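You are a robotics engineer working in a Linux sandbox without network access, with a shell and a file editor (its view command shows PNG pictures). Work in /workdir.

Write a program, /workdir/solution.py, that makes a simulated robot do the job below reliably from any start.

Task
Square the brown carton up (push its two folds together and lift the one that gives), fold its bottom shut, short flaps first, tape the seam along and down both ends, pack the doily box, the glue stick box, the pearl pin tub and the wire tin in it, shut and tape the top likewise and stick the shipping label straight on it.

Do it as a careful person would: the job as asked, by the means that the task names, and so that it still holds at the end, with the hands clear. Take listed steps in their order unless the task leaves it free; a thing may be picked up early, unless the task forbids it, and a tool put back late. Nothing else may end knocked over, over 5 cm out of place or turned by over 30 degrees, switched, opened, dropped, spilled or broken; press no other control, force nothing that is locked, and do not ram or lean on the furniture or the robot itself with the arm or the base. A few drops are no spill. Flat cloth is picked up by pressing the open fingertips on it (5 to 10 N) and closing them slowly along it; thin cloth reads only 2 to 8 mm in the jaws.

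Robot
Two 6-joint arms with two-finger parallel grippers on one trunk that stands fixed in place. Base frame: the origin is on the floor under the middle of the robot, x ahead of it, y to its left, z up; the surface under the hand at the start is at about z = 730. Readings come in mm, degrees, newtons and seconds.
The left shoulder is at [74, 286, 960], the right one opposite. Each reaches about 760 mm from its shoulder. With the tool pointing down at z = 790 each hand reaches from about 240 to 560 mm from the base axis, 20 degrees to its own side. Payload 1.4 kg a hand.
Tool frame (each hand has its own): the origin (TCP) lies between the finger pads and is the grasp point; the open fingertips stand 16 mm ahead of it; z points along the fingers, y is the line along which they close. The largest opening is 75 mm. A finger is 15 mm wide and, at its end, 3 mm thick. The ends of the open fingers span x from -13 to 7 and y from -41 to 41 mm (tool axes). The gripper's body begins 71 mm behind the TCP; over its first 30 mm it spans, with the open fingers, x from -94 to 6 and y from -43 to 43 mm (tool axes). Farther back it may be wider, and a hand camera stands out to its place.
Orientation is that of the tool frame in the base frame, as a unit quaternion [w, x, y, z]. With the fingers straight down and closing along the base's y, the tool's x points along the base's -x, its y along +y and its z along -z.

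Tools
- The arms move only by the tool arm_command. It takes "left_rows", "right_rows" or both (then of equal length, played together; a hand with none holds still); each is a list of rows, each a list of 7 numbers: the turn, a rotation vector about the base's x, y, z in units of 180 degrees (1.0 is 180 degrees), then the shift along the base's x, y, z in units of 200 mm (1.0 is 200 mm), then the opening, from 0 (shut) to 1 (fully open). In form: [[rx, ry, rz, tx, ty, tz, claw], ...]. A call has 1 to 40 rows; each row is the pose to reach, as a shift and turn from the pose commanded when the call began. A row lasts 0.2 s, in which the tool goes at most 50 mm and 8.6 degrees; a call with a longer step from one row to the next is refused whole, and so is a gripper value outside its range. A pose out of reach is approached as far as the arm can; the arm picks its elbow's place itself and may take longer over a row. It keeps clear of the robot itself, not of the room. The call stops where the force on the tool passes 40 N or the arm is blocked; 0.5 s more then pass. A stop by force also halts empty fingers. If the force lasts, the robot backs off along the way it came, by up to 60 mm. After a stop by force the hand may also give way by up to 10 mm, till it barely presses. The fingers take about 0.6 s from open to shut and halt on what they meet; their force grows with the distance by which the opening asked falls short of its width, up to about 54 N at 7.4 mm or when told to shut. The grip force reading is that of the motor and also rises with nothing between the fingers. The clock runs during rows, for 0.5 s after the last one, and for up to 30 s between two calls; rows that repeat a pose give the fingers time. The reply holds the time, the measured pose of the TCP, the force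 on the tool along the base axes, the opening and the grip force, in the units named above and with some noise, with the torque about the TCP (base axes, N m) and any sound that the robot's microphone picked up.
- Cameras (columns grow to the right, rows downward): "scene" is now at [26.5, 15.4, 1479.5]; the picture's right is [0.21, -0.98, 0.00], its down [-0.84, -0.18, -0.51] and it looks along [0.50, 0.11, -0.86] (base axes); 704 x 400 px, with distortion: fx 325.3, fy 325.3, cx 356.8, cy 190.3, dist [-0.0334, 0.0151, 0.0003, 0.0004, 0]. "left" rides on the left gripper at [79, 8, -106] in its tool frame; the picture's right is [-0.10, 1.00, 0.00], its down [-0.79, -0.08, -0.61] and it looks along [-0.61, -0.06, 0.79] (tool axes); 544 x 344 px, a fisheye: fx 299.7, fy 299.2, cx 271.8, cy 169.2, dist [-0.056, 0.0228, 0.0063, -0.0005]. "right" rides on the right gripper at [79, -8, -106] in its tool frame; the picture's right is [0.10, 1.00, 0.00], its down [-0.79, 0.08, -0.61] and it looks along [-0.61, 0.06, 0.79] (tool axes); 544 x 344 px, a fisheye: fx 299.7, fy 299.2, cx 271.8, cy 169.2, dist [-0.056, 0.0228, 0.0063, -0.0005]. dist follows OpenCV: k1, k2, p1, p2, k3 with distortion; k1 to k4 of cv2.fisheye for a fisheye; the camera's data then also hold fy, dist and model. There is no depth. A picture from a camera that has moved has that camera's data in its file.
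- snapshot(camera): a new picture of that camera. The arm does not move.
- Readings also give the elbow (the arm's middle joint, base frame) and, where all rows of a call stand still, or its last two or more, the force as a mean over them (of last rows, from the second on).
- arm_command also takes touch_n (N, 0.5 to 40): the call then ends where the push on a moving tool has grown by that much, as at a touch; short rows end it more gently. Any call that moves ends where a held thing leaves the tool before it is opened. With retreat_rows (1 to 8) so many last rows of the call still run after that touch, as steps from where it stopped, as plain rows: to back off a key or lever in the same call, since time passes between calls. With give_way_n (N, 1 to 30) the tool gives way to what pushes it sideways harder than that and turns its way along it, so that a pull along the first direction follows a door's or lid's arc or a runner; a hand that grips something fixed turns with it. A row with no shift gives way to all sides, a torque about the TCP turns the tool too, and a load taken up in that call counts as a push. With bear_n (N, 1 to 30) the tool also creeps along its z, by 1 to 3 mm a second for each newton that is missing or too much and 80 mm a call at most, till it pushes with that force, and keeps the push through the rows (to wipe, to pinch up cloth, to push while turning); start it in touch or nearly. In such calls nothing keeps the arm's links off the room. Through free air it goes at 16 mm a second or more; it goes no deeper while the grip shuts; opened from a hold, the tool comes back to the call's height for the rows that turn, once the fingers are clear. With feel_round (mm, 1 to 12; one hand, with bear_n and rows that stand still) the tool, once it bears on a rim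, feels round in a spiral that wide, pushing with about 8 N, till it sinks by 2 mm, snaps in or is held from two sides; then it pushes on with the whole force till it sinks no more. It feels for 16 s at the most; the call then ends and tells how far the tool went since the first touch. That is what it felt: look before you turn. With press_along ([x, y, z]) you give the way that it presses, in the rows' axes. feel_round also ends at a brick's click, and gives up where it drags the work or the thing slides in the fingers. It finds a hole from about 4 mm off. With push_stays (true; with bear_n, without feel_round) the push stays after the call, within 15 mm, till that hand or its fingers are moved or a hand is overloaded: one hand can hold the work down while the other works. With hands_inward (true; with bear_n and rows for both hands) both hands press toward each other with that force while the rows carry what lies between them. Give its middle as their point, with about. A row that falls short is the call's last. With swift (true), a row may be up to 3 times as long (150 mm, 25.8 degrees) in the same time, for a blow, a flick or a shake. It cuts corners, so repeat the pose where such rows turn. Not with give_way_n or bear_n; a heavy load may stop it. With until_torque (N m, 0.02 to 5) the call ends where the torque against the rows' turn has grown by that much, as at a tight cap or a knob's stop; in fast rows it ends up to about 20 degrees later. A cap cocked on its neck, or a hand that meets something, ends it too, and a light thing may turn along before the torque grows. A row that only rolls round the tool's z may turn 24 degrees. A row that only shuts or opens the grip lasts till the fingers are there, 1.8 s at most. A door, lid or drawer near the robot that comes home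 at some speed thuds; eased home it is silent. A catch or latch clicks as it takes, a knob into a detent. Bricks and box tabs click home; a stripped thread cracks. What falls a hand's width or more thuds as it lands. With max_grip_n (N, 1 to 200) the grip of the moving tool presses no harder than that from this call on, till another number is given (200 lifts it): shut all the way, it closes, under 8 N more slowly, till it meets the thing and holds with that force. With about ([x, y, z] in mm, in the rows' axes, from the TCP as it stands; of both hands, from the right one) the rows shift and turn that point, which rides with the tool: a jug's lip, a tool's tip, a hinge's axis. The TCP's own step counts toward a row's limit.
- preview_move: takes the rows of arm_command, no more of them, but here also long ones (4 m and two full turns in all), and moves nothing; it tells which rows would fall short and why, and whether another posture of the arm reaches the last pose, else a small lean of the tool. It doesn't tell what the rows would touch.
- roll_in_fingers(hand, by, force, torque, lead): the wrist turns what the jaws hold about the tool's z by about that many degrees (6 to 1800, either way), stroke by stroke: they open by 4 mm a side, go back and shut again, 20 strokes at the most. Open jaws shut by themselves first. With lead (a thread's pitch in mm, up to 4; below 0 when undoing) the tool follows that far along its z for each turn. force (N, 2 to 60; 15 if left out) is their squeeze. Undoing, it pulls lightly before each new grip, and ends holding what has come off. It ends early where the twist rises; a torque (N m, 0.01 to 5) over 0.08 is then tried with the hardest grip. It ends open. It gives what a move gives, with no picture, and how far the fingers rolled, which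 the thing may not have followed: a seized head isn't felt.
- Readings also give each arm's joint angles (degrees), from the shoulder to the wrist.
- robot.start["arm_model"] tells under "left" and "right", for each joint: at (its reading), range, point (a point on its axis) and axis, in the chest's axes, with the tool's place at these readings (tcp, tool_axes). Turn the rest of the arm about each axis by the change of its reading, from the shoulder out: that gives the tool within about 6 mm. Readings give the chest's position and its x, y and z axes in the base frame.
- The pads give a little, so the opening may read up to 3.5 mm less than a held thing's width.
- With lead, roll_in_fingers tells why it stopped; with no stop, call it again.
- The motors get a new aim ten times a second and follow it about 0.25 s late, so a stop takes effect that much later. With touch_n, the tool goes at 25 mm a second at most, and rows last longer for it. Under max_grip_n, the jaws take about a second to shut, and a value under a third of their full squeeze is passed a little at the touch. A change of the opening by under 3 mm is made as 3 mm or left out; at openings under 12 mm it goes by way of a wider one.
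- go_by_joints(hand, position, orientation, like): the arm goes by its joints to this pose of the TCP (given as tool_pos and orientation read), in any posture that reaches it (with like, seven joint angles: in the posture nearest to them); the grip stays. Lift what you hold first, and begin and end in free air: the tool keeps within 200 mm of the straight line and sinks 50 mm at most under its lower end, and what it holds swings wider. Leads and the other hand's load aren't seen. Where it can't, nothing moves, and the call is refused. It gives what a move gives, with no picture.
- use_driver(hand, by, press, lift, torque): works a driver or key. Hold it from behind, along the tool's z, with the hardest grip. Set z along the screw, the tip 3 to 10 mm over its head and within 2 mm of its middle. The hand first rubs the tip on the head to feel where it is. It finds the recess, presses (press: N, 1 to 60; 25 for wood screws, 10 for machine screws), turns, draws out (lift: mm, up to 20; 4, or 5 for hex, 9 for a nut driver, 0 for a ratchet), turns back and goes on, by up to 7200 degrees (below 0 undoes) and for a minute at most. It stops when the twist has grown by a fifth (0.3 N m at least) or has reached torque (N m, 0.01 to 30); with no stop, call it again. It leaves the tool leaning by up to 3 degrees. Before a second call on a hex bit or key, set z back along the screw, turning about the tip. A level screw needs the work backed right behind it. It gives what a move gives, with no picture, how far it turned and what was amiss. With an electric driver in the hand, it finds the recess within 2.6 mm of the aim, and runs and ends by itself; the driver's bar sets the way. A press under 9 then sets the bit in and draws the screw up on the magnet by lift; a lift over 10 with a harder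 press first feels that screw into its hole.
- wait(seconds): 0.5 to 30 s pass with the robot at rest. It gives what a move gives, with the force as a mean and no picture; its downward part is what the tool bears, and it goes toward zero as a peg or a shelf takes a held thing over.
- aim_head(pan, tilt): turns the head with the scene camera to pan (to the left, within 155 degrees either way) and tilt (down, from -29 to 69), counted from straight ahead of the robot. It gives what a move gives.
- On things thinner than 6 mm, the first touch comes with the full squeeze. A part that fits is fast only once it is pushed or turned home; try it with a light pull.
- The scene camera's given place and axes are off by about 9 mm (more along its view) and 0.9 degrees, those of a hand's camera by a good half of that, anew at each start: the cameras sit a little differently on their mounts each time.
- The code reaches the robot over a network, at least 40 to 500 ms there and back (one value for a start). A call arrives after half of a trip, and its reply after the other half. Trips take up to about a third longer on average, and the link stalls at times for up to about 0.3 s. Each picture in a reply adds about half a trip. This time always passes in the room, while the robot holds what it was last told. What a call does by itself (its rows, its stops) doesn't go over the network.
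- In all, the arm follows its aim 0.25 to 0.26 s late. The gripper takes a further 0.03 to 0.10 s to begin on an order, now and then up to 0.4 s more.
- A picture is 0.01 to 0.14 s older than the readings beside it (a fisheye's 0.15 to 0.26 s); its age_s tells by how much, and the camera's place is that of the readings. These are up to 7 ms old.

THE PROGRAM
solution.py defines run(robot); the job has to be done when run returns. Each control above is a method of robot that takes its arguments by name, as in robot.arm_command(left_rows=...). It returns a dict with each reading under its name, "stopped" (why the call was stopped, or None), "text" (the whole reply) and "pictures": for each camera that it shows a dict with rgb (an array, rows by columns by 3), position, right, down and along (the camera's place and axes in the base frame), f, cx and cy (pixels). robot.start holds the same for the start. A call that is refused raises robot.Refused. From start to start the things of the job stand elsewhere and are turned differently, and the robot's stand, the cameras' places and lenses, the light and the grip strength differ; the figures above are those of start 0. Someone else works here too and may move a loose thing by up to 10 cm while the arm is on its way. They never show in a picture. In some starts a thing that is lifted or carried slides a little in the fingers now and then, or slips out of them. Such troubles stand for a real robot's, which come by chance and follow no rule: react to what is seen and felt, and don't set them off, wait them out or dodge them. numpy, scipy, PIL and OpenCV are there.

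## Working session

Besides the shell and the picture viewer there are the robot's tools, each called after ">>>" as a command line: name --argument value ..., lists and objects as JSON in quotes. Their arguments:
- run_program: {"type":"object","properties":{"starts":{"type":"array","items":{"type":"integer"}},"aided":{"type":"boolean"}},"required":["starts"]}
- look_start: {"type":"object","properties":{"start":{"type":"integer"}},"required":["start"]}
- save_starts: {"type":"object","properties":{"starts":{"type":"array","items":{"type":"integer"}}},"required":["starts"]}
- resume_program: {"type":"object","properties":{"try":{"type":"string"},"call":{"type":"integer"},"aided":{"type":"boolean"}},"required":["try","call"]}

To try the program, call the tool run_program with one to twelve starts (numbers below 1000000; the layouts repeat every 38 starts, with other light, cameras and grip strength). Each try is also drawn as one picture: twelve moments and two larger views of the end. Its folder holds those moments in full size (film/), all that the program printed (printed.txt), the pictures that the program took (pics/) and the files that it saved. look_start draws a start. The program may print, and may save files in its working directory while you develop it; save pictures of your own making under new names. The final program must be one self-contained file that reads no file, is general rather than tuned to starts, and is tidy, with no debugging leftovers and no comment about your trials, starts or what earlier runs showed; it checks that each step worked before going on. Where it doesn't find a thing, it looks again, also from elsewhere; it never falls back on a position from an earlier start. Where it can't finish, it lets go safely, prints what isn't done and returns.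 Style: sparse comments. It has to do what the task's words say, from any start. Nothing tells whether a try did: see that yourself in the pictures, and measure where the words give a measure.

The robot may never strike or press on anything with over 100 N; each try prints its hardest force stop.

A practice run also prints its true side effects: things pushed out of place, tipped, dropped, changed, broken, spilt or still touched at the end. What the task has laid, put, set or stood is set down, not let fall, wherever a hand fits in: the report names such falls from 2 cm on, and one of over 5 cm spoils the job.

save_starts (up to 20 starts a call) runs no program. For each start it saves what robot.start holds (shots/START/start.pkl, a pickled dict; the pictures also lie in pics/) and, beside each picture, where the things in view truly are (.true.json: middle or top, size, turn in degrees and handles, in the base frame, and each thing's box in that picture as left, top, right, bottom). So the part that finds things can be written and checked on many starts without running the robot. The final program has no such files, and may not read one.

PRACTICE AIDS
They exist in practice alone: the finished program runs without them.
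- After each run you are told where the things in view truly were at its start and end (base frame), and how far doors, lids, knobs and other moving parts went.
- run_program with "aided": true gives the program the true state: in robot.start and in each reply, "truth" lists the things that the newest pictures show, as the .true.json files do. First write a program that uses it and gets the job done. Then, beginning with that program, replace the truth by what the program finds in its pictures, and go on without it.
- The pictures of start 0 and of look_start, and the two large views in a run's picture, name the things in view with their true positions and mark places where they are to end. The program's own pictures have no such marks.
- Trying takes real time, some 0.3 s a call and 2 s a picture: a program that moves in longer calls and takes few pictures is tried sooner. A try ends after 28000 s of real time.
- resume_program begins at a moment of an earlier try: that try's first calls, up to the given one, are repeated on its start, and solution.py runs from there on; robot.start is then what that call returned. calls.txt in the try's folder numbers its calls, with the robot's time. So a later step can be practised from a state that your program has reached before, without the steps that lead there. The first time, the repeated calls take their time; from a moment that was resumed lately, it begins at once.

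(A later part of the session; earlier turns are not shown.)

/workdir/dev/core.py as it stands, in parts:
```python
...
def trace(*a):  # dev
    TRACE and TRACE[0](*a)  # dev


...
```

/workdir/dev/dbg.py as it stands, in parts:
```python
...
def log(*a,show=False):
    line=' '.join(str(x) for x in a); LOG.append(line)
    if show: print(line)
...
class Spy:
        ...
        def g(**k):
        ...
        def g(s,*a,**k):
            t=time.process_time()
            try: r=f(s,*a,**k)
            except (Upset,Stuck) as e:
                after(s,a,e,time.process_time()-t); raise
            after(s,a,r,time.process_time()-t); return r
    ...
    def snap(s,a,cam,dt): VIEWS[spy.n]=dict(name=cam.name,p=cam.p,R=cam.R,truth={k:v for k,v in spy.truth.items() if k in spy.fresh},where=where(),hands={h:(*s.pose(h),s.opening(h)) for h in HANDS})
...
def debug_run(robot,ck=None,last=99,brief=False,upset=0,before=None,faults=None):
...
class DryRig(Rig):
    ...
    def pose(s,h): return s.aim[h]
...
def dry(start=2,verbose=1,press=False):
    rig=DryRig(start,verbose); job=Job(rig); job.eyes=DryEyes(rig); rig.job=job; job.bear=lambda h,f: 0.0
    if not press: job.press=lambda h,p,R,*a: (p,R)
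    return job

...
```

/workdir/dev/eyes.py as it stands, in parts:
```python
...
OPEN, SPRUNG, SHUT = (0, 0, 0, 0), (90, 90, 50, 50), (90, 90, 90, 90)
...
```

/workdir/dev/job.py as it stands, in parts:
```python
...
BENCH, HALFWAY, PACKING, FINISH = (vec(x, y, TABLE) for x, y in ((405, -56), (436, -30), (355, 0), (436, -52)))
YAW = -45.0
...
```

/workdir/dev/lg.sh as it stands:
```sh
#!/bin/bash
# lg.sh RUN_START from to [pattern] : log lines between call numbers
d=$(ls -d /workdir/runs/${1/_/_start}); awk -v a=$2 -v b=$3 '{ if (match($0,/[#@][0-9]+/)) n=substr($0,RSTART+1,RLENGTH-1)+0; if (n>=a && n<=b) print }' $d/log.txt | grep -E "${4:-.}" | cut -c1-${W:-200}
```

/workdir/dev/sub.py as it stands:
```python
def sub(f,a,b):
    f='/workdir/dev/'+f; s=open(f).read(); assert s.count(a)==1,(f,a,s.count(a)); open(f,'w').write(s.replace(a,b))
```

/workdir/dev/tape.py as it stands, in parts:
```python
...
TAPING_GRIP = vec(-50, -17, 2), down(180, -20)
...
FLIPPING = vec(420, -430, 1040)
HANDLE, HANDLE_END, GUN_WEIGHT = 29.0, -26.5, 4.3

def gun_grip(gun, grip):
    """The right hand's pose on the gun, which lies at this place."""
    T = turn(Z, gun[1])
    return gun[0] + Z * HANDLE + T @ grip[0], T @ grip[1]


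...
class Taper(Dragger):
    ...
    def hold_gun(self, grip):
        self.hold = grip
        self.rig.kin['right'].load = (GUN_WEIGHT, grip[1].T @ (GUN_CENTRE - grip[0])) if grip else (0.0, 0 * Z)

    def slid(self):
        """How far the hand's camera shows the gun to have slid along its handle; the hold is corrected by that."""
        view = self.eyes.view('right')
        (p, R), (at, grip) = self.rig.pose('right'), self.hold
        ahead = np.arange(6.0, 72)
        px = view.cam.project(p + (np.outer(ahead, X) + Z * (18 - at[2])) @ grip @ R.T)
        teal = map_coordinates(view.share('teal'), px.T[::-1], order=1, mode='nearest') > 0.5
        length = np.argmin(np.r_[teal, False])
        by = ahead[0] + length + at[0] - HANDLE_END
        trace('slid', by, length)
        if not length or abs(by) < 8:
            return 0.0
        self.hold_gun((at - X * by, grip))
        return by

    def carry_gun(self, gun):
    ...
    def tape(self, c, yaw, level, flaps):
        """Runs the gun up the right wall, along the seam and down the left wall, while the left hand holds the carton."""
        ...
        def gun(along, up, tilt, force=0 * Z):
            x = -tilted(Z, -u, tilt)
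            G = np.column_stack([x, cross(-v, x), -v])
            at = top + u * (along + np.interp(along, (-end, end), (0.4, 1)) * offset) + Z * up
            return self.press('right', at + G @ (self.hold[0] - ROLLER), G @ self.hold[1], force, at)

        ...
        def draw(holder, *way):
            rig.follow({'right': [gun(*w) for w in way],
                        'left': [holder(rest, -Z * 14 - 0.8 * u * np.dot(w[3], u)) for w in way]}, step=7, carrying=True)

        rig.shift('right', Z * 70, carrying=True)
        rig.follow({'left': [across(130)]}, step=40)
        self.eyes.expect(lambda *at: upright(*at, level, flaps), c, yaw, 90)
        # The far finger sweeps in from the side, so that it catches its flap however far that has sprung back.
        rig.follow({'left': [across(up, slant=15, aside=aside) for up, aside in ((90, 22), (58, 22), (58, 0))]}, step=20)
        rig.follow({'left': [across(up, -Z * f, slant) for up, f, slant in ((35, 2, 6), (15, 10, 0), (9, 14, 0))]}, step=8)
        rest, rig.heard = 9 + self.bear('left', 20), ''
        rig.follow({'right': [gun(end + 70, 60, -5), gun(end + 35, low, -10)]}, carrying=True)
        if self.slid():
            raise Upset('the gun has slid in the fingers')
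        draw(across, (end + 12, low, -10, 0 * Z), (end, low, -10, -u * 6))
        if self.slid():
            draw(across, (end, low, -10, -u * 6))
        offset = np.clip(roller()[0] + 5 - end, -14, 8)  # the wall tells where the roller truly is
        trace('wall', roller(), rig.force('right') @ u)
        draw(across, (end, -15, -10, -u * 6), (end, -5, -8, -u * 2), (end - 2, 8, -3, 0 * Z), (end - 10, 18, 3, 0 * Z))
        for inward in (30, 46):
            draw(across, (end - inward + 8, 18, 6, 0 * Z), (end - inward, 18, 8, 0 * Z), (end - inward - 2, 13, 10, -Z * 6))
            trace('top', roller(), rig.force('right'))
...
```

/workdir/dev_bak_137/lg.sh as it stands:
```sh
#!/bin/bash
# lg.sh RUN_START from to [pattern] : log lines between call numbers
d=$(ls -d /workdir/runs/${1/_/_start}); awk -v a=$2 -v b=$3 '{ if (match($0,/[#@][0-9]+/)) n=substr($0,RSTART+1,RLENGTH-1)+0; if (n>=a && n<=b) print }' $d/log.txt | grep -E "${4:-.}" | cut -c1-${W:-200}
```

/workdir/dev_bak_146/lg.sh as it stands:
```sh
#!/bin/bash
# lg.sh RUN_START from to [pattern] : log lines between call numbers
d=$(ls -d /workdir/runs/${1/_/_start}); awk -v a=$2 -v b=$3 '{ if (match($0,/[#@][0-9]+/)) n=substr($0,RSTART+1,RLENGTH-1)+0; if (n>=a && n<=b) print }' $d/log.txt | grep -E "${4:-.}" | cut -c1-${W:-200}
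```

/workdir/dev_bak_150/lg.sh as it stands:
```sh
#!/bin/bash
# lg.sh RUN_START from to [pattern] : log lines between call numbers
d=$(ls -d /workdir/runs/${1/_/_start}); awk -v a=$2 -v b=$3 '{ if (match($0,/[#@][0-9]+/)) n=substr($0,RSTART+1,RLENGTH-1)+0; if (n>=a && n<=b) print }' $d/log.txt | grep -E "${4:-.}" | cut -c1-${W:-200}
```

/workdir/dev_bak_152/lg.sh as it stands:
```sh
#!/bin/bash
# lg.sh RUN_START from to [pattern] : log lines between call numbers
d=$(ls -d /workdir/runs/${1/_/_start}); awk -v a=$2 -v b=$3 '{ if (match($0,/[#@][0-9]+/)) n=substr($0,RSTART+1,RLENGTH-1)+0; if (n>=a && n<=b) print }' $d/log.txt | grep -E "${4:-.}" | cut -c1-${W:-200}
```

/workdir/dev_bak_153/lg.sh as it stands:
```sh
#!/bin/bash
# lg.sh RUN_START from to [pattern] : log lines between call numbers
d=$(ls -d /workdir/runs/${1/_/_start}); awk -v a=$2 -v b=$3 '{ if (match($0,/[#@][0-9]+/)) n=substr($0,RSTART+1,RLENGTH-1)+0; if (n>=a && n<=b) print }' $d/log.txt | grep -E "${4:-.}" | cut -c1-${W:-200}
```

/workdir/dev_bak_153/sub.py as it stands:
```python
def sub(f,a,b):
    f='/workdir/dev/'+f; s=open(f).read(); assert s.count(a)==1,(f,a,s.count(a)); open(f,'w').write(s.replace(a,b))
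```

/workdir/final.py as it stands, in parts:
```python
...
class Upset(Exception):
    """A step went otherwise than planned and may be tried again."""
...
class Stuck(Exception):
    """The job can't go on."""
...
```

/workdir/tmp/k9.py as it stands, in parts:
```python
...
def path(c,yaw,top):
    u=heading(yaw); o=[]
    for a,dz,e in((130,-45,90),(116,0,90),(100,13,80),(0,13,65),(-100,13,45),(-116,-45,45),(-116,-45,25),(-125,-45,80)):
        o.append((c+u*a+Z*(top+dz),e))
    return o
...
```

```bash
cd /workdir/dev; W=175 ./lg.sh 156_7027 478 560 | grep -v "bear:" | cut -c1-175 | head -90
```

```text
  #481 tape:195<tape_seam:193  R [ 583.7 -216.2  967.4] F[-0.3 -1.4 -3. ] o21.8   
  #482 view:36<slid:103 {'seconds': 0.5} L [378.7  -9.5 845.2] F[-3.5  2.6 17.7] o55.4 R [ 583.7 -216.   967.6] F[-0.6 -0.4 -2.5] o21.8   
  ~ slid 3.264473649531162 21
SLID 0.0 [-50.2 -17.    3. ]
  #484 HEARD rip draw:185<tape:198
  #484 draw:185<tape:198  L [380.4 -10.9 847. ] F[-4.2  5.  18.2] o55.4 R [ 560.3 -185.3  975.1] F[ 1.4 -4.4 -2.1] o21.8   
  #485 tape:199<tape_seam:193 {'max_grip_n': 200} R [ 547.4 -173.8  975.8] F[ 3.6 -2.   0.8] o32.4   
  #486 tape:199<tape_seam:193 {'seconds': 0.5} L [380.4 -11.  847. ] F[-3.9  3.6 16.1] o55.4 R [ 547.4 -173.8  975.8] F[ 3.7 -1.7  1.3] o32.4   
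  #487 tape:199<tape_seam:193 {'max_grip_n': 200} R [ 556.7 -183.   972.6] F[ 5.4 -5.3 -0.2] o23.4   
  #488 view:36<slid:103 {'seconds': 0.5} L [380.4 -10.9 847. ] F[-5.1  4.4 16.4] o55.4 R [ 556.7 -183.   972.6] F[ 5.8 -4.8  0. ] o23.4   
  ~ slid 48.26447364953116 66
SLID 48.26447364953116 [-98.5 -17.    3. ]
  #490 HEARD snap draw:185<tape:200
  #490 draw:185<tape:200  L [380.5 -10.9 847. ] F[-4.7  3.2 15.7] o55.4 R [ 530.5 -173.1 1007.2] F[ 0.3 -1.  -2.8] o21.8   
  ~ wall [  9.1 -28.4 -19.6] 0.9272144082825815
  #491 draw:185<tape:203  L [378.9  -9.4 844.9] F[-2.6  2.8 19.7] o55.4 R [ 514.  -140.9 1092.5] F[ 3.1 -0.7 -3.5] o21.8   
  #492 draw:185<tape:205  L [378.9  -9.4 844.9] F[-2.   2.9 19.8] o55.4 R [ 467.9 -109.2 1059.6] F[ 1.2  0.  -3.3] o21.8   
  ~ top [ 50.8 -34.4 -12.3] [ 1.2  0.  -3.3]
  #493 view:36<slid:103 {'seconds': 0.5} L [378.9  -9.4 844.9] F[-3.2  3.  19.4] o55.4 R [ 467.9 -109.1 1059.5] F[ 0.8 -0.3 -4.4] o21.8   
  ~ slid 0.0 66
SLID 0.0 [-98.5 -17.    3. ]
  #495 draw:185<tape:205  L [378.9  -9.4 844.9] F[-2.4  3.3 20.1] o55.4 R [ 456.4  -96.9 1059.1] F[ 1.7  0.3 -3. ] o21.8   
  ~ top [ 35.4 -34.2 -13.1] [ 1.7  0.3 -3. ]
  #496 view:36<slid:103 {'seconds': 0.5} L [378.9  -9.4 844.9] F[-1.7  1.9 19.2] o55.4 R [ 456.3  -96.9 1059. ] F[-0.3  0.1 -3.3] o21.8   
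  ~ slid 0.0 66
SLID 0.0 [-98.5 -17.    3. ]
!! #497 Upset the roller doesn't get onto the flaps tape:212<tape_seam:193
  #498 withdraw:26<attempt:18 {'seconds': 1.5} L [378.9  -9.4 844.9] F[-2.7  2.3 19. ] o55.4 R [ 456.3  -96.9 1058.9] F[ 1.  -0.1 -4. ] o21.8   
  #499 withdraw:34<attempt:18  R [ 456.5  -98.4 1140.2] F[-0.4 -0.9 -6.5] o21.8   
  #500 park_gun:182<withdraw:35  R [ 489.8 -537.   966.4] F[-4.1  4.1 -5.1] o21.8   
  #501 lay_gun:150<park_gun:183  R [ 489.5 -538.1  786.4] F[-0.8  2.3 -3. ] o21.8   
  #502 lay_gun:151<park_gun:183 {'touch_n': 15} R [ 488.2 -539.   764.7] F[-0.1  0.2 -3.9] o21.8   
  #503 lay_gun:154<park_gun:183  R [ 481.9 -548.4  755.2] F[-1.8  1.5 -3.9] o21.8   
  #504 lay_gun:155<park_gun:183 {'max_grip_n': 200} R [ 487.3 -540.8  762.5] F[0.  0.5 0.2] o55.0   
  #505 lay_gun:156<park_gun:183  R [ 487.6 -539.5  851.7] F[-1.4  0.6 -1.9] o55.0   
  #506 withdraw:37<attempt:18 {'max_grip_n': 200} L [382.9 -13.1 851.1] F[-1.4  1.5  8.4] o67.9 R [ 487.4 -539.1  851.4] F[-0.4  0.9 -0.5] o67.1   
  #507 withdraw:38<attempt:18  L [368.7   1.6 893.7] F[ 2.6 -0.9 -0.8] o67.9 R [ 483.9 -545.9  905.2] F[-3.3  2.4 -0.6] o67.1   
  #508 withdraw:40<attempt:18  L [ 284.1  409.5 1005.8] F[ 0.2 -0.3 -0.6] o67.9 R [ 268.7 -445.5  999.5] F[ 2.4 -1.1  0.9] o67.1   
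@511 carton [437.6 -55.8] -45.8 skew 91.3 [90. 90. 60. 64.] agree 0.70 err [-0.2  3.5] 0.2 -1.4 | c[487, -7, 777] y-46 t90 bbf=90 btf=53 fbf=90 ftf=53 lbf=90 ltf=89 lw=87 rbf=
@512 locate tape gun worth 0.85 [ 547.1 -412.1   61.2] err [2.1 5.9] 0.2 0.4s
@512 parking ((array([ 527.9, -435.9,  730. ]), 56), (array([-60., -17.,   1.]), array([[ 0.9, -0. ,  0.3],
       [-0. , -1. , -0. ],
       [ 0.3,  0. , -0.9]]))) 1.2s
  #514 take_gun:81<park:168  R [ 532.9 -481.8  813.1] F[-1.1 -0.1  1.5] o70.2   
  #515 view:36<confirm:131 {'seconds': 0.5} L [ 284.2  409.6 1005.9] F[-1.  -0.9  0.1] o67.9 R [ 532.9 -481.8  813.2] F[-0.8 -0.1  0.5] o70.2   
@516 confirm tape gun  err [2.  5.9] 0.2
  #517 take_gun:84<park:168 {'touch_n': 15} R [ 534.3 -483.2  759.8] F[-0.1  1.1  1.9] o56.2   
  #518 take_gun:88<park:168 {'max_grip_n': 200} R [ 534.7 -483.8  759.1] F[ 1.7 -1.3  0.2] o21.8   
  #519 take_gun:95<park:168  R [ 537.5 -482.   833.2] F[-2.4  1.6 -4.4] o21.8   
  #520 carry_gun:126<park:169  R [ 511.5 -504.5  833.3] F[ 1.8 -1.9 -4.1] o21.8   
  #521 lay_gun:150<park:170  R [ 511.4 -504.4  785.8] F[-4.   3.6 -3.7] o21.8   
  #522 lay_gun:151<park:170 {'touch_n': 15} R [ 510.9 -506.5  764.5] F[ 0.   0.  -3.5] o21.8   
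  #523 lay_gun:154<park:170  R [ 508.4 -509.7  761.8] F[ 4.3 -3.1 -2.3] o21.8   
  #524 lay_gun:155<park:170 {'max_grip_n': 200} R [ 509.  -508.2  762.7] F[ 0.1 -0.6 -0.5] o55.0   
  #525 lay_gun:156<park:170  R [ 510.7 -508.1  852.8] F[ 0.4  1.3 -1. ] o55.0   
  #526 park:177<tape_seam:189  R [ 270.1 -446.1  999.3] F[ 1.4 -1.1  1.4] o55.0   
@528 locate tape gun worth 0.85 [ 527.1 -437.8   56.1] err [2.1 6.2] 0.1 0.4s
@529 carton [437.8 -55.8] -45.8 skew 91.2 [90.  90.  60.2 64.5] agree 0.70 err [-0.   3.5] 0.2 -1.5 | c[487, -7, 777] y-46 t90 bbf=90 btf=53 fbf=90 ftf=53 lbf=90 ltf=89 lw=87 
  #530 take_gun:81<tape_seam:192  R [ 514.  -500.9  814. ] F[ 2.6 -1.9  0.3] o69.8   
  #531 view:36<confirm:131 {'seconds': 0.5} L [ 284.2  409.6 1006. ] F[-0.2  1.1 -0.3] o67.9 R [ 513.7 -500.6  812.9] F[-0.5  0.2  0.9] o69.8   
@532 confirm tape gun  err [1.7 5.5] 0.1
  #533 take_gun:84<tape_seam:192 {'touch_n': 15} R [ 512.4 -499.9  760.3] F[-1.6  1.4 -0.1] o55.8   
  #534 take_gun:88<tape_seam:192 {'max_grip_n': 200} R [ 512.8 -499.8  759.8] F[ 2.6 -1.6  0.1] o21.8   
  #535 take_gun:95<tape_seam:192  R [ 515.7 -498.9  833.3] F[ 4.2 -3.7 -5.4] o21.8   
  #536 tape:188<tape_seam:193  R [ 516.2 -498.3  903.4] F[-2.2  1.  -6.5] o21.8   
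  #537 tape:189<tape_seam:193  L [387.1 -17.6 979.3] F[-1.9  2.4 -1.1] o55.8   
@538 expect [1.1 0.9 0.6] c[487, -7, 777] y-46 t90 bbf=90 btf=53 fbf=90 ftf=53 lbf=90 ltf=89 lw=87 rbf=90 rtf=91
  #539 tape:192<tape_seam:193  L [390.2 -13.2 906.8] F[ 0.4 -1.5 -0.3] o71.0   
  #540 tape:193<tape_seam:193  L [378.  -11.7 845.7] F[ 0.   2.3 15.6] o57.3   
  #546 tape:195<tape_seam:193  R [ 585.5 -216.4  968.2] F[ 2.5 -0.6 -3.9] o21.8   
  #547 view:36<slid:103 {'seconds': 0.5} L [378.4 -11.2 845.2] F[-2.5  2.2 18.1] o57.7 R [ 585.3 -216.2  967.7] F[ 0.1  0.1 -2.5] o21.8   
  ~ slid 4.720898903711195 22
SLID 0.0 [-49.8 -17.    2.9]
  #549 HEARD rip draw:185<tape:198
  #549 draw:185<tape:198  L [381.  -11.7 846.6] F[-6.1  5.2 15.9] o57.7 R [ 560.6 -186.8  975.1] F[ 8.2 -5.5 -3. ] o21.8   
  #550 view:36<slid:103 {'seconds': 0.5} L [381.1 -11.7 846.6] F[-6.3  5.8 16.3] o57.7 R [ 560.5 -186.8  974.8] F[ 6.9 -6.  -1. ] o21.8   
  ~ slid 48.720898903711195 66
SLID 48.720898903711195 [-98.5 -17.    2.9]
  #552 HEARD rip, snap, rip draw:185<tape:200
  #552 draw:185<tape:200  L [381.  -11.7 846.6] F[-6.7  5.8 17.5] o57.7 R [ 562.4 -192.5 1013.3] F[ 4.7 -3.8 -5.3] o21.8   
  ~ wall [ 98.1  -0.9 -43.1] 6.001171673225797
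  #553 HEARD rip draw:185<tape:203
  #553 draw:185<tape:203  L [378.8 -10.7 844.9] F[-3.5  2.  19.1] o57.7 R [ 514.3 -142.5 1090.2] F[ 2.9  0.2 -2.9] o21.8   
  #554 HEARD rip draw:185<tape:205
  #554 draw:185<tape:205  L [378.9 -10.8 844.9] F[-2.6  2.4 18.8] o57.7 R [ 478.4 -107.5 1079.1] F[-0.4 -1.3  3.4] o21.8   
  ~ top [65.4 -6.2  5.6] [-0.4 -1.3  3.4]
  #555 HEARD rip, rip draw:185<tape:213
  #555 draw:185<tape:213  L [378.9 -10.7 844.9] F[-3.   1.6 19.7] o57.7 R [ 434.   -60.6 1079.9] F[1.9 0.7 1.9] o21.8   
  #556 tape:217<tape_seam:193  L [441.   27.8 884.4] F[-3.5  1.1 -0.2] o0.0   
  #557 tape:218<tape_seam:193  L [438.8  31.4 838.1] F[-1.4  3.7 20.2] o0.0   
```

```bash
cat > /workdir/solution.py <<'E'
import sys; sys.path.insert(0,'/workdir/dev')
from dbg import *
def run(robot):
    plain=Taper.slid; count=[0]
    def slid(s):
        count[0]+=1
        if count[0]==2: raise Stuck('end')
        play=Rig.play
        def slow(r,tracks,**k):
            for i in range(len(tracks['right'])):
                play(r,{h:t[i:i+1] for h,t in tracks.items()},**k); st=r.state
                r.snap('scene'); g=r.robot.truth['teal tape gun']; p,R=r.pose('right')
                log('ROW',i,R.T@(np.array(g['centre'])-p),g['centre'],g['foot_top_z'],g['tilt'],st['right_ft_force'],st['right_opening'],st['right_finger_force'],st.get('heard'),show=True)
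        Rig.play=slow
        return plain(s)
    Taper.slid=slid
    debug_run(robot,'153_7027/12',last=12)
E
```

```text
(no output)
```

>>> resume_program --try "153_start7027" --call 463 --aided true

```text
start 7027: the program ran to its end; ended at 908 s after 44 calls; force stops 0; side effects: kit carton back top is still touched; kit carton front top is still touched; kit tape gun is still touched; picture: runs/157_start7027/film.png
truly, at the start (base frame, mm): brown carton middle [431.0, -73.0, 732.0], turned -81.0 degrees; doily box middle [439.0, 168.0, 746.0], turned -38.0 degrees; brown carton inside top [392.0, -79.0, 803.0], turned -81.0 degrees; glue stick box middle [353.0, 294.0, 741.0], turned 138.0 degrees; pearl pin tub middle [680.0, -191.0, 747.0], turned -45.0 degrees; wire tin middle [763.0, -317.0, 743.0], turned 114.0 degrees; shipping label middle [593.0, 283.0, 805.0], turned -83.0 degrees; brown carton back bottom flap middle [372.0, -224.0, 741.0], turned to 0.0 degrees (shut 90.0, open 0.0); brown carton back wall middle [452.0, -212.0, 741.0], turned to 178.0 degrees (shut 90.0, open 0.0); brown carton front bottom flap middle [351.0, -86.0, 732.0], turned to 0.0 degrees (shut 90.0, open 0.0); brown carton left bottom flap middle [350.0, -55.0, 738.0], turned to 0.0 degrees (shut 90.0, open 0.0); brown carton left wall middle [427.0, -44.0, 738.0], turned to 2.0 degrees (shut 90.0, open 0.0); brown carton back top flap middle [533.0, -199.0, 741.0], turned to 0.0 degrees (shut 90.0, open 0.0); brown carton front top flap middle [512.0, -61.0, 732.0], turned to 0.0 degrees (shut 90.0, open 0.0); brown carton left top flap middle [503.0, -32.0, 738.0], turned to 0.0 degrees (shut 90.0, open 0.0); teal tape gun middle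 [538.0, -452.0, 759.0], turned 23.0 degrees
truly, at the end (base frame, mm): brown carton middle [487.0, -7.0, 777.0], turned -46.0 degrees; pearl pin tub middle [423.0, -61.0, 786.0], turned -145.0 degrees; shipping label middle [593.0, 283.0, 805.0], turned -83.0 degrees; brown carton left top flap middle [392.0, -10.0, 819.0], turned to 90.0 degrees (shut 90.0, open 0.0); brown carton left wall middle [367.0, 15.0, 777.0], turned to 87.3 degrees (shut 90.0, open 0.0); teal tape gun middle [568.0, -198.0, 914.0], turned 126.0 degrees; brown carton front top flap middle [461.0, -31.0, 823.0], turned to 90.3 degrees (shut 90.0, open 0.0); brown carton back top flap middle [413.0, -86.0, 823.0], turned to 90.3 degrees (shut 90.0, open 0.0); brown carton back wall middle [388.0, -111.0, 777.0], turned to 92.7 degrees (shut 90.0, open 0.0); brown carton right top flap middle [482.0, -108.0, 818.0], turned to 91.2 degrees (shut 90.0, open 0.0); brown carton right wall middle [508.0, -132.0, 777.0], turned to 87.3 degrees (shut 90.0, open 0.0); leaflet middle [825.0, -28.0, 863.0], turned -78.0 degrees; label feeder middle [618.0, 287.0, 767.0], turned -83.0 degrees
truly, parts that move: brown carton back bottom flap turns from 90 (shut) to 0 (open) degrees: 0 at the start, 0 to 90 on the way, 90 at the end; brown carton back wall turns from 90 (shut) to 0 (open) degrees: 178 at the start, 92.7 to 178 on the way, 92.7 at the end; brown carton front bottom flap turns from 90 (shut) to 0 (open) degrees: 0 at the start, 0 to 0 on the way, 0 at the end; brown carton left bottom flap turns from 90 (shut) to 0 (open) degrees: 0 at the start, 0 to 0 on the way, 0 at the end; brown carton left wall turns from 90 (shut) to 0 (open) degrees: 2 at the start, 2 to 87.3 on the way,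 87.3 at the end; brown carton back top flap turns from 90 (shut) to 0 (open) degrees: 0 at the start, 0 to 90.3 on the way, 90.3 at the end; brown carton front top flap turns from 90 (shut) to 0 (open) degrees: 0 at the start, 0 to 90.3 on the way, 90.3 at the end; brown carton left top flap turns from 90 (shut) to 0 (open) degrees: 0 at the start, 0 to 90 on the way, 90 at the end
== 12 taping the top call 463 t0 | c[487, -7, 777] y-46 t90 bbf=90 btf=53 fbf=90 ftf=50 lbf=90 ltf=89 lw=87 rbf=90 rtf=91 | doily -29,-16,23 y1 t0 | glue -18,41,18 y0 t0 | pearl -9,-12,56 y81 t0 | wire -63,-12,52 y84 t0
ROW 0 [ 44.6 -22.6  13.3] [588.0, -219.0, 910.0] [747.0, 1072.0] 91 [2.1, -1.0, -3.3] 21.8 59.9 None
ROW 1 [ 44.6 -22.4  13.1] [583.0, -214.0, 910.0] [747.0, 1072.0] 91 [4.1, 0.5, -4.4] 21.8 60.3 None
ROW 2 [ 44.8 -22.5  13.6] [579.0, -210.0, 910.0] [747.0, 1072.0] 91 [2.3, -0.3, -4.9] 21.8 59.9 None
ROW 3 [ 44.7 -22.8  13.3] [575.0, -206.0, 910.0] [747.0, 1073.0] 91 [2.9, -0.9, -4.4] 21.8 59.8 None
ROW 4 [ 44.6 -22.7  13.2] [570.0, -202.0, 910.0] [746.0, 1073.0] 91 [2.4, -0.2, -3.2] 21.8 59.7 None
ROW 5 [ 44.6 -23.4  13.3] [570.0, -201.0, 911.0] [748.0, 1075.0] 91 [1.1, -1.5, -5.7] 21.8 59.6 None
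ROW 6 [ 43.2 -23.9  12.7] [570.0, -201.0, 912.0] [748.0, 1075.0] 91 [3.8, -2.2, -3.9] 21.8 59.9 None
ROW 7 [ 44.2 -25.1  12.9] [569.0, -201.0, 912.0] [749.0, 1075.0] 91 [6.3, -3.3, -4.1] 21.8 59.8 None
ROW 8 [ 43.5 -25.5  12.5] [569.0, -200.0, 912.0] [749.0, 1076.0] 91 [4.4, -3.2, -3.3] 21.8 59.8 rip
ROW 9 [ 42.8 -25.7  13. ] [569.0, -199.0, 912.0] [749.0, 1075.0] 91 [6.5, -4.1, -4.0] 21.8 59.8 None
ROW 10 [ 42.4 -27.4  12.3] [569.0, -199.0, 913.0] [750.0, 1076.0] 91 [6.1, -4.1, -4.7] 21.8 59.3 None
ROW 11 [ 41.3 -27.6  12.3] [568.0, -198.0, 914.0] [751.0, 1077.0] 91 [3.4, -4.5, -5.2] 21.8 60.1 None
!! #507 Stuck end tape:199<tape_seam:193
STUCK in 12 taping the top c[487, -7, 777] y-46 t90 bbf=90 btf=90 fbf=90 ftf=90 lbf=90 ltf=90 lw=87 rbf=90 rtf=91 | doily -29,-16,23 y1 t0 | glue -18,42,18 y0 t0 | pearl -9,-12,56 y81 t0 | wire -63,-12,52 y84 t0
```

```bash
cd /workdir/dev; python3 - <<'E'
from sub import sub
sub('tape.py',"29.0, -26.5, 4.3","29.0, -23.0, 4.3")
sub('tape.py','''        length = np.argmin(np.r_[teal, False])
        by = ahead[0] + length + at[0] - HANDLE_END
        trace('slid', by, length)
        if not length or abs(by) < 8:
            return 0.0
        self.hold_gun((at - X * by, grip))
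        return by
''','''        by = ahead[0] + np.argmin(np.r_[teal, False]) + at[0] - HANDLE_END
        trace('slid', by)
        if by > 9:
            self.hold_gun((at - X * by, grip))
        return by > 9
''')
sub('tape.py','''"""How far the hand's camera shows the gun to have slid along its handle; the hold is corrected by that."""''','''"""Whether the hand's camera shows the gun to have slid out along its handle; the hold is corrected if so."""''')
sub('tape.py','''        if self.slid():
            raise Upset('the gun has slid in the fingers')
        draw(across, (end + 12''','''        if self.slid():
            rig.follow({'right': [gun(end + 35, low, -10)]}, carrying=True)
        draw(across, (end + 12''')
E
python3 - <<'E'
from dbg import *
import dbg
for level,c in ((TALL,BENCH),(LOW,FINISH)):
  for x in (-50,-75,-98):
    job=dry(2,0,True); job.hold_gun((vec(x,-17,2),TAPING_GRIP[1])); job.slid=lambda:False
    rig=job.rig; rig.aim['right']=gun_grip((vec(455,-420,730+70),64),job.hold)
    class H(str):
        def __contains__(s,k): return True
    type(rig).heard=property(lambda s:H(),lambda s,v:None) if False else None
    f=rig.follow
    def follow(*a,**k): rig.heard='rip'; return f(*a,**k)
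    rig.follow=follow
    try: job.tape(c,YAW,level,SPRUNG)
    except Upset as e: print(e)
    print(level,x,np.round(rig.worst))
E
```

```text
the roller doesn't get onto the flaps
161.5 -50 [17. 66. 70.]
the roller doesn't get onto the flaps
161.5 -75 [15. 65. 70.]
the roller doesn't get onto the flaps
161.5 -98 [12. 61. 70.]
the roller doesn't get onto the flaps
92.75 -50 [17. 69. 80.]
the roller doesn't get onto the flaps
92.75 -75 [15. 68. 80.]
the roller doesn't get onto the flaps
92.75 -98 [12. 62. 80.]
```

```bash
cd /workdir/dev; python3 - <<'E'
from dbg import *
for level,c in ((TALL,BENCH),(LOW,FINISH)):
  for x in (-50,-75,-98):
    job=dry(2,0,False); job.hold_gun((vec(x,-17,2),TAPING_GRIP[1])); job.slid=lambda:False
    rig=job.rig; rig.aim['right']=gun_grip((vec(455,-420,730+70),64),job.hold)
    f=rig.follow
    def follow(*a,**k): rig.heard='rip'; return f(*a,**k)
    rig.follow=follow
    try: job.tape(c,YAW,level,SPRUNG)
    except Upset as e: print(e)
    print(level,x,np.round(rig.worst))
E
cp /workdir/full.py /workdir/solution.py; cat /workdir/solution.py
```

```text
161.5 -50 [17. 22. 70.]
161.5 -75 [15. 25. 75.]
161.5 -98 [12. 13. 75.]
92.75 -50 [17. 23. 14.]
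92.75 -75 [15. 26. 25.]
92.75 -98 [12. 16. 39.]
import sys; sys.path.insert(0,'/workdir/dev')
from dbg import *
def run(robot): debug_run(robot,brief=True)
```

>>> run_program --starts '[7028,7032,7034,7035,7036,7037,7038,7039,7040,7041,7042,7043]' --aided true

```text
start 7028: the program ran to its end; ended at 828 s after 518 calls; force stops 0; side effects: none; picture: runs/158_start7028/film.png
truly, at the start (base frame, mm): brown carton middle [304.0, 9.0, 732.0], turned -79.0 degrees; doily box middle [443.0, 191.0, 746.0], turned 102.0 degrees; brown carton inside top [265.0, 1.0, 803.0], turned -79.0 degrees; glue stick box middle [357.0, 405.0, 741.0], turned -164.0 degrees; pearl pin tub middle [540.0, -205.0, 747.0], turned -62.0 degrees; wire tin middle [612.0, -267.0, 743.0], turned -94.0 degrees; shipping label middle [479.0, 343.0, 805.0], turned -90.0 degrees; teal tape gun middle [436.0, -415.0, 759.0], turned 21.0 degrees; label feeder middle [505.0, 343.0, 767.0], turned -90.0 degrees; brown carton left top flap middle [374.0, 53.0, 738.0], turned to 0.0 degrees (shut 90.0, open 0.0); brown carton left wall middle [298.0, 39.0, 738.0], turned to 2.0 degrees (shut 90.0, open 0.0); brown carton front top flap middle [383.0, 25.0, 732.0], turned to 0.0 degrees (shut 90.0, open 0.0); brown carton left bottom flap middle [222.0, 24.0, 738.0], turned to 0.0 degrees (shut 90.0, open 0.0); brown carton front bottom flap middle [224.0, -7.0, 732.0], turned to 0.0 degrees (shut 90.0, open 0.0); brown carton back top flap middle [410.0, -113.0, 741.0], turned to 0.0 degrees (shut 90.0, open 0.0); brown carton right bottom flap middle [260.0, -173.0, 734.0], turned to -0.0 degrees (shut 90.0, open 0.0)
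truly, at the end (base frame, mm): brown carton middle [285.0, -36.0, 846.0], turned -44.0 degrees; doily box middle [323.0, 268.0, 746.0], turned -157.0 degrees; brown carton inside top [334.0, 16.0, 886.0], turned -44.0 degrees; glue stick box middle [322.0, 377.0, 741.0], turned -163.0 degrees; pearl pin tub middle [536.0, -267.0, 747.0], turned -54.0 degrees; wire tin middle [443.0, -263.0, 743.0], turned -92.0 degrees; shipping label middle [479.0, 343.0, 805.0], turned -90.0 degrees; doily ruffle middle [214.0, 574.0, 769.0], turned 31.0 degrees; ribbon bow middle [320.0, 595.0, 762.0], turned 101.0 degrees; doily ruffle middle [132.0, 558.0, 769.0], turned -16.0 degrees; teal tape gun middle [470.0, -423.0, 759.0], turned 63.0 degrees; label feeder middle [505.0, 343.0, 767.0], turned -90.0 degrees; pick board middle [206.0, 617.0, 743.0], turned -79.0 degrees; doily ruffle middle [198.0, 659.0, 769.0], turned -110.0 degrees; doily ruffle middle [280.0, 675.0, 769.0], turned -63.0 degrees; brown carton left wall middle [263.0, 84.0, 846.0], turned to 88.0 degrees (shut 90.0, open 0.0)
truly, parts that move: brown carton left top flap turns from 90 (shut) to 0 (open) degrees: 0 at the start, 0 to 0.5 on the way, 0.5 at the end; brown carton left wall turns from 90 (shut) to 0 (open) degrees: 2 at the start, 2 to 135 on the way, 88 at the end; brown carton front top flap turns from 90 (shut) to 0 (open) degrees: 0 at the start, -14.1 to 8.8 on the way, 0.8 at the end; brown carton left bottom flap turns from 90 (shut) to 0 (open) degrees: 0 at the start, -4.6 to 127.5 on the way, 76.2 at the end; brown carton front bottom flap turns from 90 (shut) to 0 (open) degrees: 0 at the start, -1.4 to 19.7 on the way, 3.2 at the end; brown carton back top flap turns from 90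 (shut) to 0 (open) degrees: 0 at the start, -1.1 to 3.5 on the way, 0.1 at the end; brown carton right bottom flap turns from 90 (shut) to 0 (open) degrees: -0 at the start, -0 to 158.7 on the way, 88.5 at the end; brown carton right wall turns from 90 (shut) to 0 (open) degrees: 2 at the start, 2 to 90.4 on the way, 88 at the end
!! #236 Upset the tape gun has moved confirm:140<take_gun:82
!! #280 Upset the roller doesn't get onto the flaps tape:210<tape_seam:193
!! #310 Upset the tape gun has moved confirm:140<take_gun:82
!! #355 Upset the roller doesn't get onto the flaps tape:210<tape_seam:193
!! #385 Upset the tape gun has moved confirm:140<take_gun:82
!! #430 Upset the roller doesn't get onto the flaps tape:210<tape_seam:193
!! #444 Upset the carton doesn't stand as it should standing:71<tape_seam:188
!! #448 Upset the carton doesn't stand as it should standing:71<tape_seam:188
!! #501 Upset the roller doesn't get onto the flaps tape:210<tape_seam:193
!! #515 Upset the carton doesn't stand as it should standing:71<tape_seam:188
!! #518 Stuck the carton doesn't stand as it should attempt:19
STUCK in 5 taping the bottom c[285, -36, 846] y-44 t90 bbf=3 fbf=3 lbf=76 lw=88 rbf=88

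start 7032: the program ran to its end; ended at 1198 s after 558 calls; force stops 0; side effects: none; picture: runs/158_start7032/film.png
truly, at the start (base frame, mm): brown carton middle [386.0, 0.0, 732.0], turned -88.0 degrees; doily box middle [496.0, 194.0, 746.0], turned -64.0 degrees; brown carton inside top [347.0, -1.0, 803.0], turned -88.0 degrees; glue stick box middle [346.0, 247.0, 741.0], turned -36.0 degrees; pearl pin tub middle [630.0, -142.0, 747.0], turned 127.0 degrees; wire tin middle [788.0, -315.0, 743.0], turned 159.0 degrees; shipping label middle [539.0, 330.0, 805.0], turned -91.0 degrees; brown carton left wall middle [385.0, 30.0, 738.0], turned to 2.0 degrees (shut 90.0, open 0.0); brown carton left bottom flap middle [308.0, 27.0, 738.0], turned to 0.0 degrees (shut 90.0, open 0.0); brown carton left top flap middle [463.0, 33.0, 738.0], turned to 0.0 degrees (shut 90.0, open 0.0); brown carton front bottom flap middle [305.0, -3.0, 732.0], turned to 0.0 degrees (shut 90.0, open 0.0); brown carton front top flap middle [467.0, 3.0, 732.0], turned to 0.0 degrees (shut 90.0, open 0.0); label feeder middle [565.0, 330.0, 767.0], turned -91.0 degrees; brown carton back wall middle [391.0, -140.0, 741.0], turned to 178.0 degrees (shut 90.0, open 0.0); teal tape gun middle [497.0, -400.0, 759.0], turned 16.0 degrees; brown carton back bottom flap middle [310.0, -143.0, 741.0], turned to 0.0 degrees (shut 90.0, open 0.0)
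truly, at the end (base frame, mm): brown carton middle [473.0, -4.0, 777.0], turned -49.0 degrees; glue stick box middle [442.0, -13.0, 748.0], turned -49.0 degrees; shipping label middle [399.0, -66.0, 826.0], turned -140.0 degrees; doily ruffle middle [202.0, 558.0, 769.0], turned -16.0 degrees; doily ruffle middle [285.0, 574.0, 769.0], turned 31.0 degrees; ribbon bow middle [390.0, 595.0, 762.0], turned 101.0 degrees; doily ruffle middle [186.0, 643.0, 769.0], turned -157.0 degrees; doily ruffle middle [268.0, 659.0, 769.0], turned -110.0 degrees; pick board middle [277.0, 617.0, 743.0], turned -79.0 degrees; teal tape gun middle [493.0, -399.0, 759.0], turned 15.0 degrees; doily ruffle middle [351.0, 675.0, 769.0], turned -63.0 degrees; label feeder middle [565.0, 330.0, 767.0], turned -91.0 degrees; brown carton back wall middle [368.0, -103.0, 777.0], turned to 92.7 degrees (shut 90.0, open 0.0); brown carton back top flap middle [395.0, -79.0, 823.0], turned to 90.1 degrees (shut 90.0, open 0.0); brown carton right top flap middle [462.0, -105.0, 819.0], turned to 90.6 degrees (shut 90.0, open 0.0); brown carton right wall middle [486.0, -131.0, 777.0], turned to 87.3 degrees (shut 90.0, open 0.0)
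truly, parts that move: brown carton left wall turns from 90 (shut) to 0 (open) degrees: 2 at the start, 2 to 135 on the way, 87.3 at the end; brown carton left bottom flap turns from 90 (shut) to 0 (open) degrees: 0 at the start, -4.9 to 100.3 on the way, 89.7 at the end; brown carton left top flap turns from 90 (shut) to 0 (open) degrees: 0 at the start, -5.1 to 98.6 on the way, 89.8 at the end; brown carton front bottom flap turns from 90 (shut) to 0 (open) degrees: 0 at the start, -0.9 to 90.5 on the way, 90 at the end; brown carton front top flap turns from 90 (shut) to 0 (open) degrees: 0 at the start, -1.3 to 90.4 on the way, 90.2 at the end; brown carton back wall turns from 90 (shut) to 0 (open) degrees: 178 at the start, 45 to 178 on the way, 92.7 at the end; brown carton back bottom flap turns from 90 (shut) to 0 (open) degrees: 0 at the start, -1.4 to 90.4 on the way, 90 at the end; brown carton right bottom flap turns from 90 (shut) to 0 (open) degrees: -0 at the start, -0 to 161.2 on the way, 89.7 at the end
@261 taped [1.0, 1.0, 1.0] 0.3s
  #298 stow:205<pack:243 {'touch_n': 8} L [389.9  36.3 771.8] F[ 0.4 -1.5  3.2] o39.2   {'the left forearm leant on something, up to 9 N': ''}
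  #299 stow:209<pack:243 {'max_grip_n': 200} L [391.8  35.  770.8] F[ 0.7 -0.4  2.6] o48.2   {'the left forearm leant on something, up to 8 N': ''}
  #300 stow:211<pack:243  L [367.   14.6 948.9] F[ 3.1 -2.8  1.2] o48.2   {'the left forearm leant on something, up to 5 N': ''}
!! #310 Upset the doily box has moved confirm:140<take:62
@503 taped [1.0, 1.0, 1.0] 0.3s
  ~ label 0.0 0.9861495844875346
== done call 558 t1198 c[473, -4, 777] y-49 t90 bbf=90 btf=90 fbf=90 ftf=90 lbf=90 ltf=90 lw=87 rbf=90 rtf=91 | doily -23,-11,23 y2 t0 | glue -17,42,18 y0 t0 | pearl -2,-5,56 y-66 t0 | wire -57,-10,52 y-3 t0 | shipping -5,-25,96 y89 t0

start 7034: the program ran to its end; ended at 969 s after 548 calls; force stops 0; side effects: none; picture: runs/158_start7034/film.png
truly, at the start (base frame, mm): brown carton middle [386.0, -143.0, 732.0], turned -83.0 degrees; doily box middle [390.0, 85.0, 746.0], turned -10.0 degrees; brown carton inside top [346.0, -148.0, 803.0], turned -83.0 degrees; glue stick box middle [331.0, 309.0, 741.0], turned 155.0 degrees; pearl pin tub middle [602.0, -252.0, 747.0], turned 42.0 degrees; wire tin middle [658.0, -312.0, 743.0], turned -84.0 degrees; shipping label middle [562.0, 288.0, 805.0], turned -84.0 degrees; ribbon bow middle [355.0, 559.0, 762.0], turned 101.0 degrees; doily ruffle middle [249.0, 539.0, 769.0], turned 31.0 degrees; brown carton back bottom flap middle [323.0, -292.0, 741.0], turned to 0.0 degrees (shut 90.0, open 0.0); brown carton back wall middle [403.0, -282.0, 741.0], turned to 178.0 degrees (shut 90.0, open 0.0); doily ruffle middle [316.0, 639.0, 769.0], turned -63.0 degrees; brown carton back top flap middle [484.0, -272.0, 741.0], turned to 0.0 degrees (shut 90.0, open 0.0); doily ruffle middle [233.0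, 623.0, 769.0], turned -110.0 degrees; brown carton front bottom flap middle [305.0, -154.0, 732.0], turned to 0.0 degrees (shut 90.0, open 0.0); doily ruffle middle [167.0, 523.0, 769.0], turned -16.0 degrees
truly, at the end (base frame, mm): brown carton middle [477.0, -12.0, 777.0], turned -51.0 degrees; glue stick box middle [445.0, -17.0, 748.0], turned 129.0 degrees; shipping label middle [405.0, -67.0, 826.0], turned -140.0 degrees; doily ruffle middle [249.0, 539.0, 769.0], turned 31.0 degrees; doily ruffle middle [167.0, 523.0, 769.0], turned -16.0 degrees; ribbon bow middle [355.0, 559.0, 762.0], turned 101.0 degrees; doily ruffle middle [233.0, 623.0, 769.0], turned -110.0 degrees; pick board middle [241.0, 581.0, 743.0], turned -79.0 degrees; doily ruffle middle [316.0, 639.0, 769.0], turned -63.0 degrees; doily ruffle middle [151.0, 607.0, 769.0], turned -157.0 degrees; teal tape gun middle [470.0, -451.0, 759.0], turned 19.0 degrees; label feeder middle [588.0, 291.0, 767.0], turned -84.0 degrees; brown carton back wall middle [369.0, -107.0, 777.0], turned to 92.7 degrees (shut 90.0, open 0.0); brown carton back top flap middle [397.0, -84.0, 823.0], turned to 90.1 degrees (shut 90.0, open 0.0); brown carton right top flap middle [463.0, -112.0, 819.0], turned to 89.9 degrees (shut 90.0, open 0.0); brown carton right wall middle [486.0, -139.0, 777.0], turned to 87.3 degrees (shut 90.0, open 0.0)
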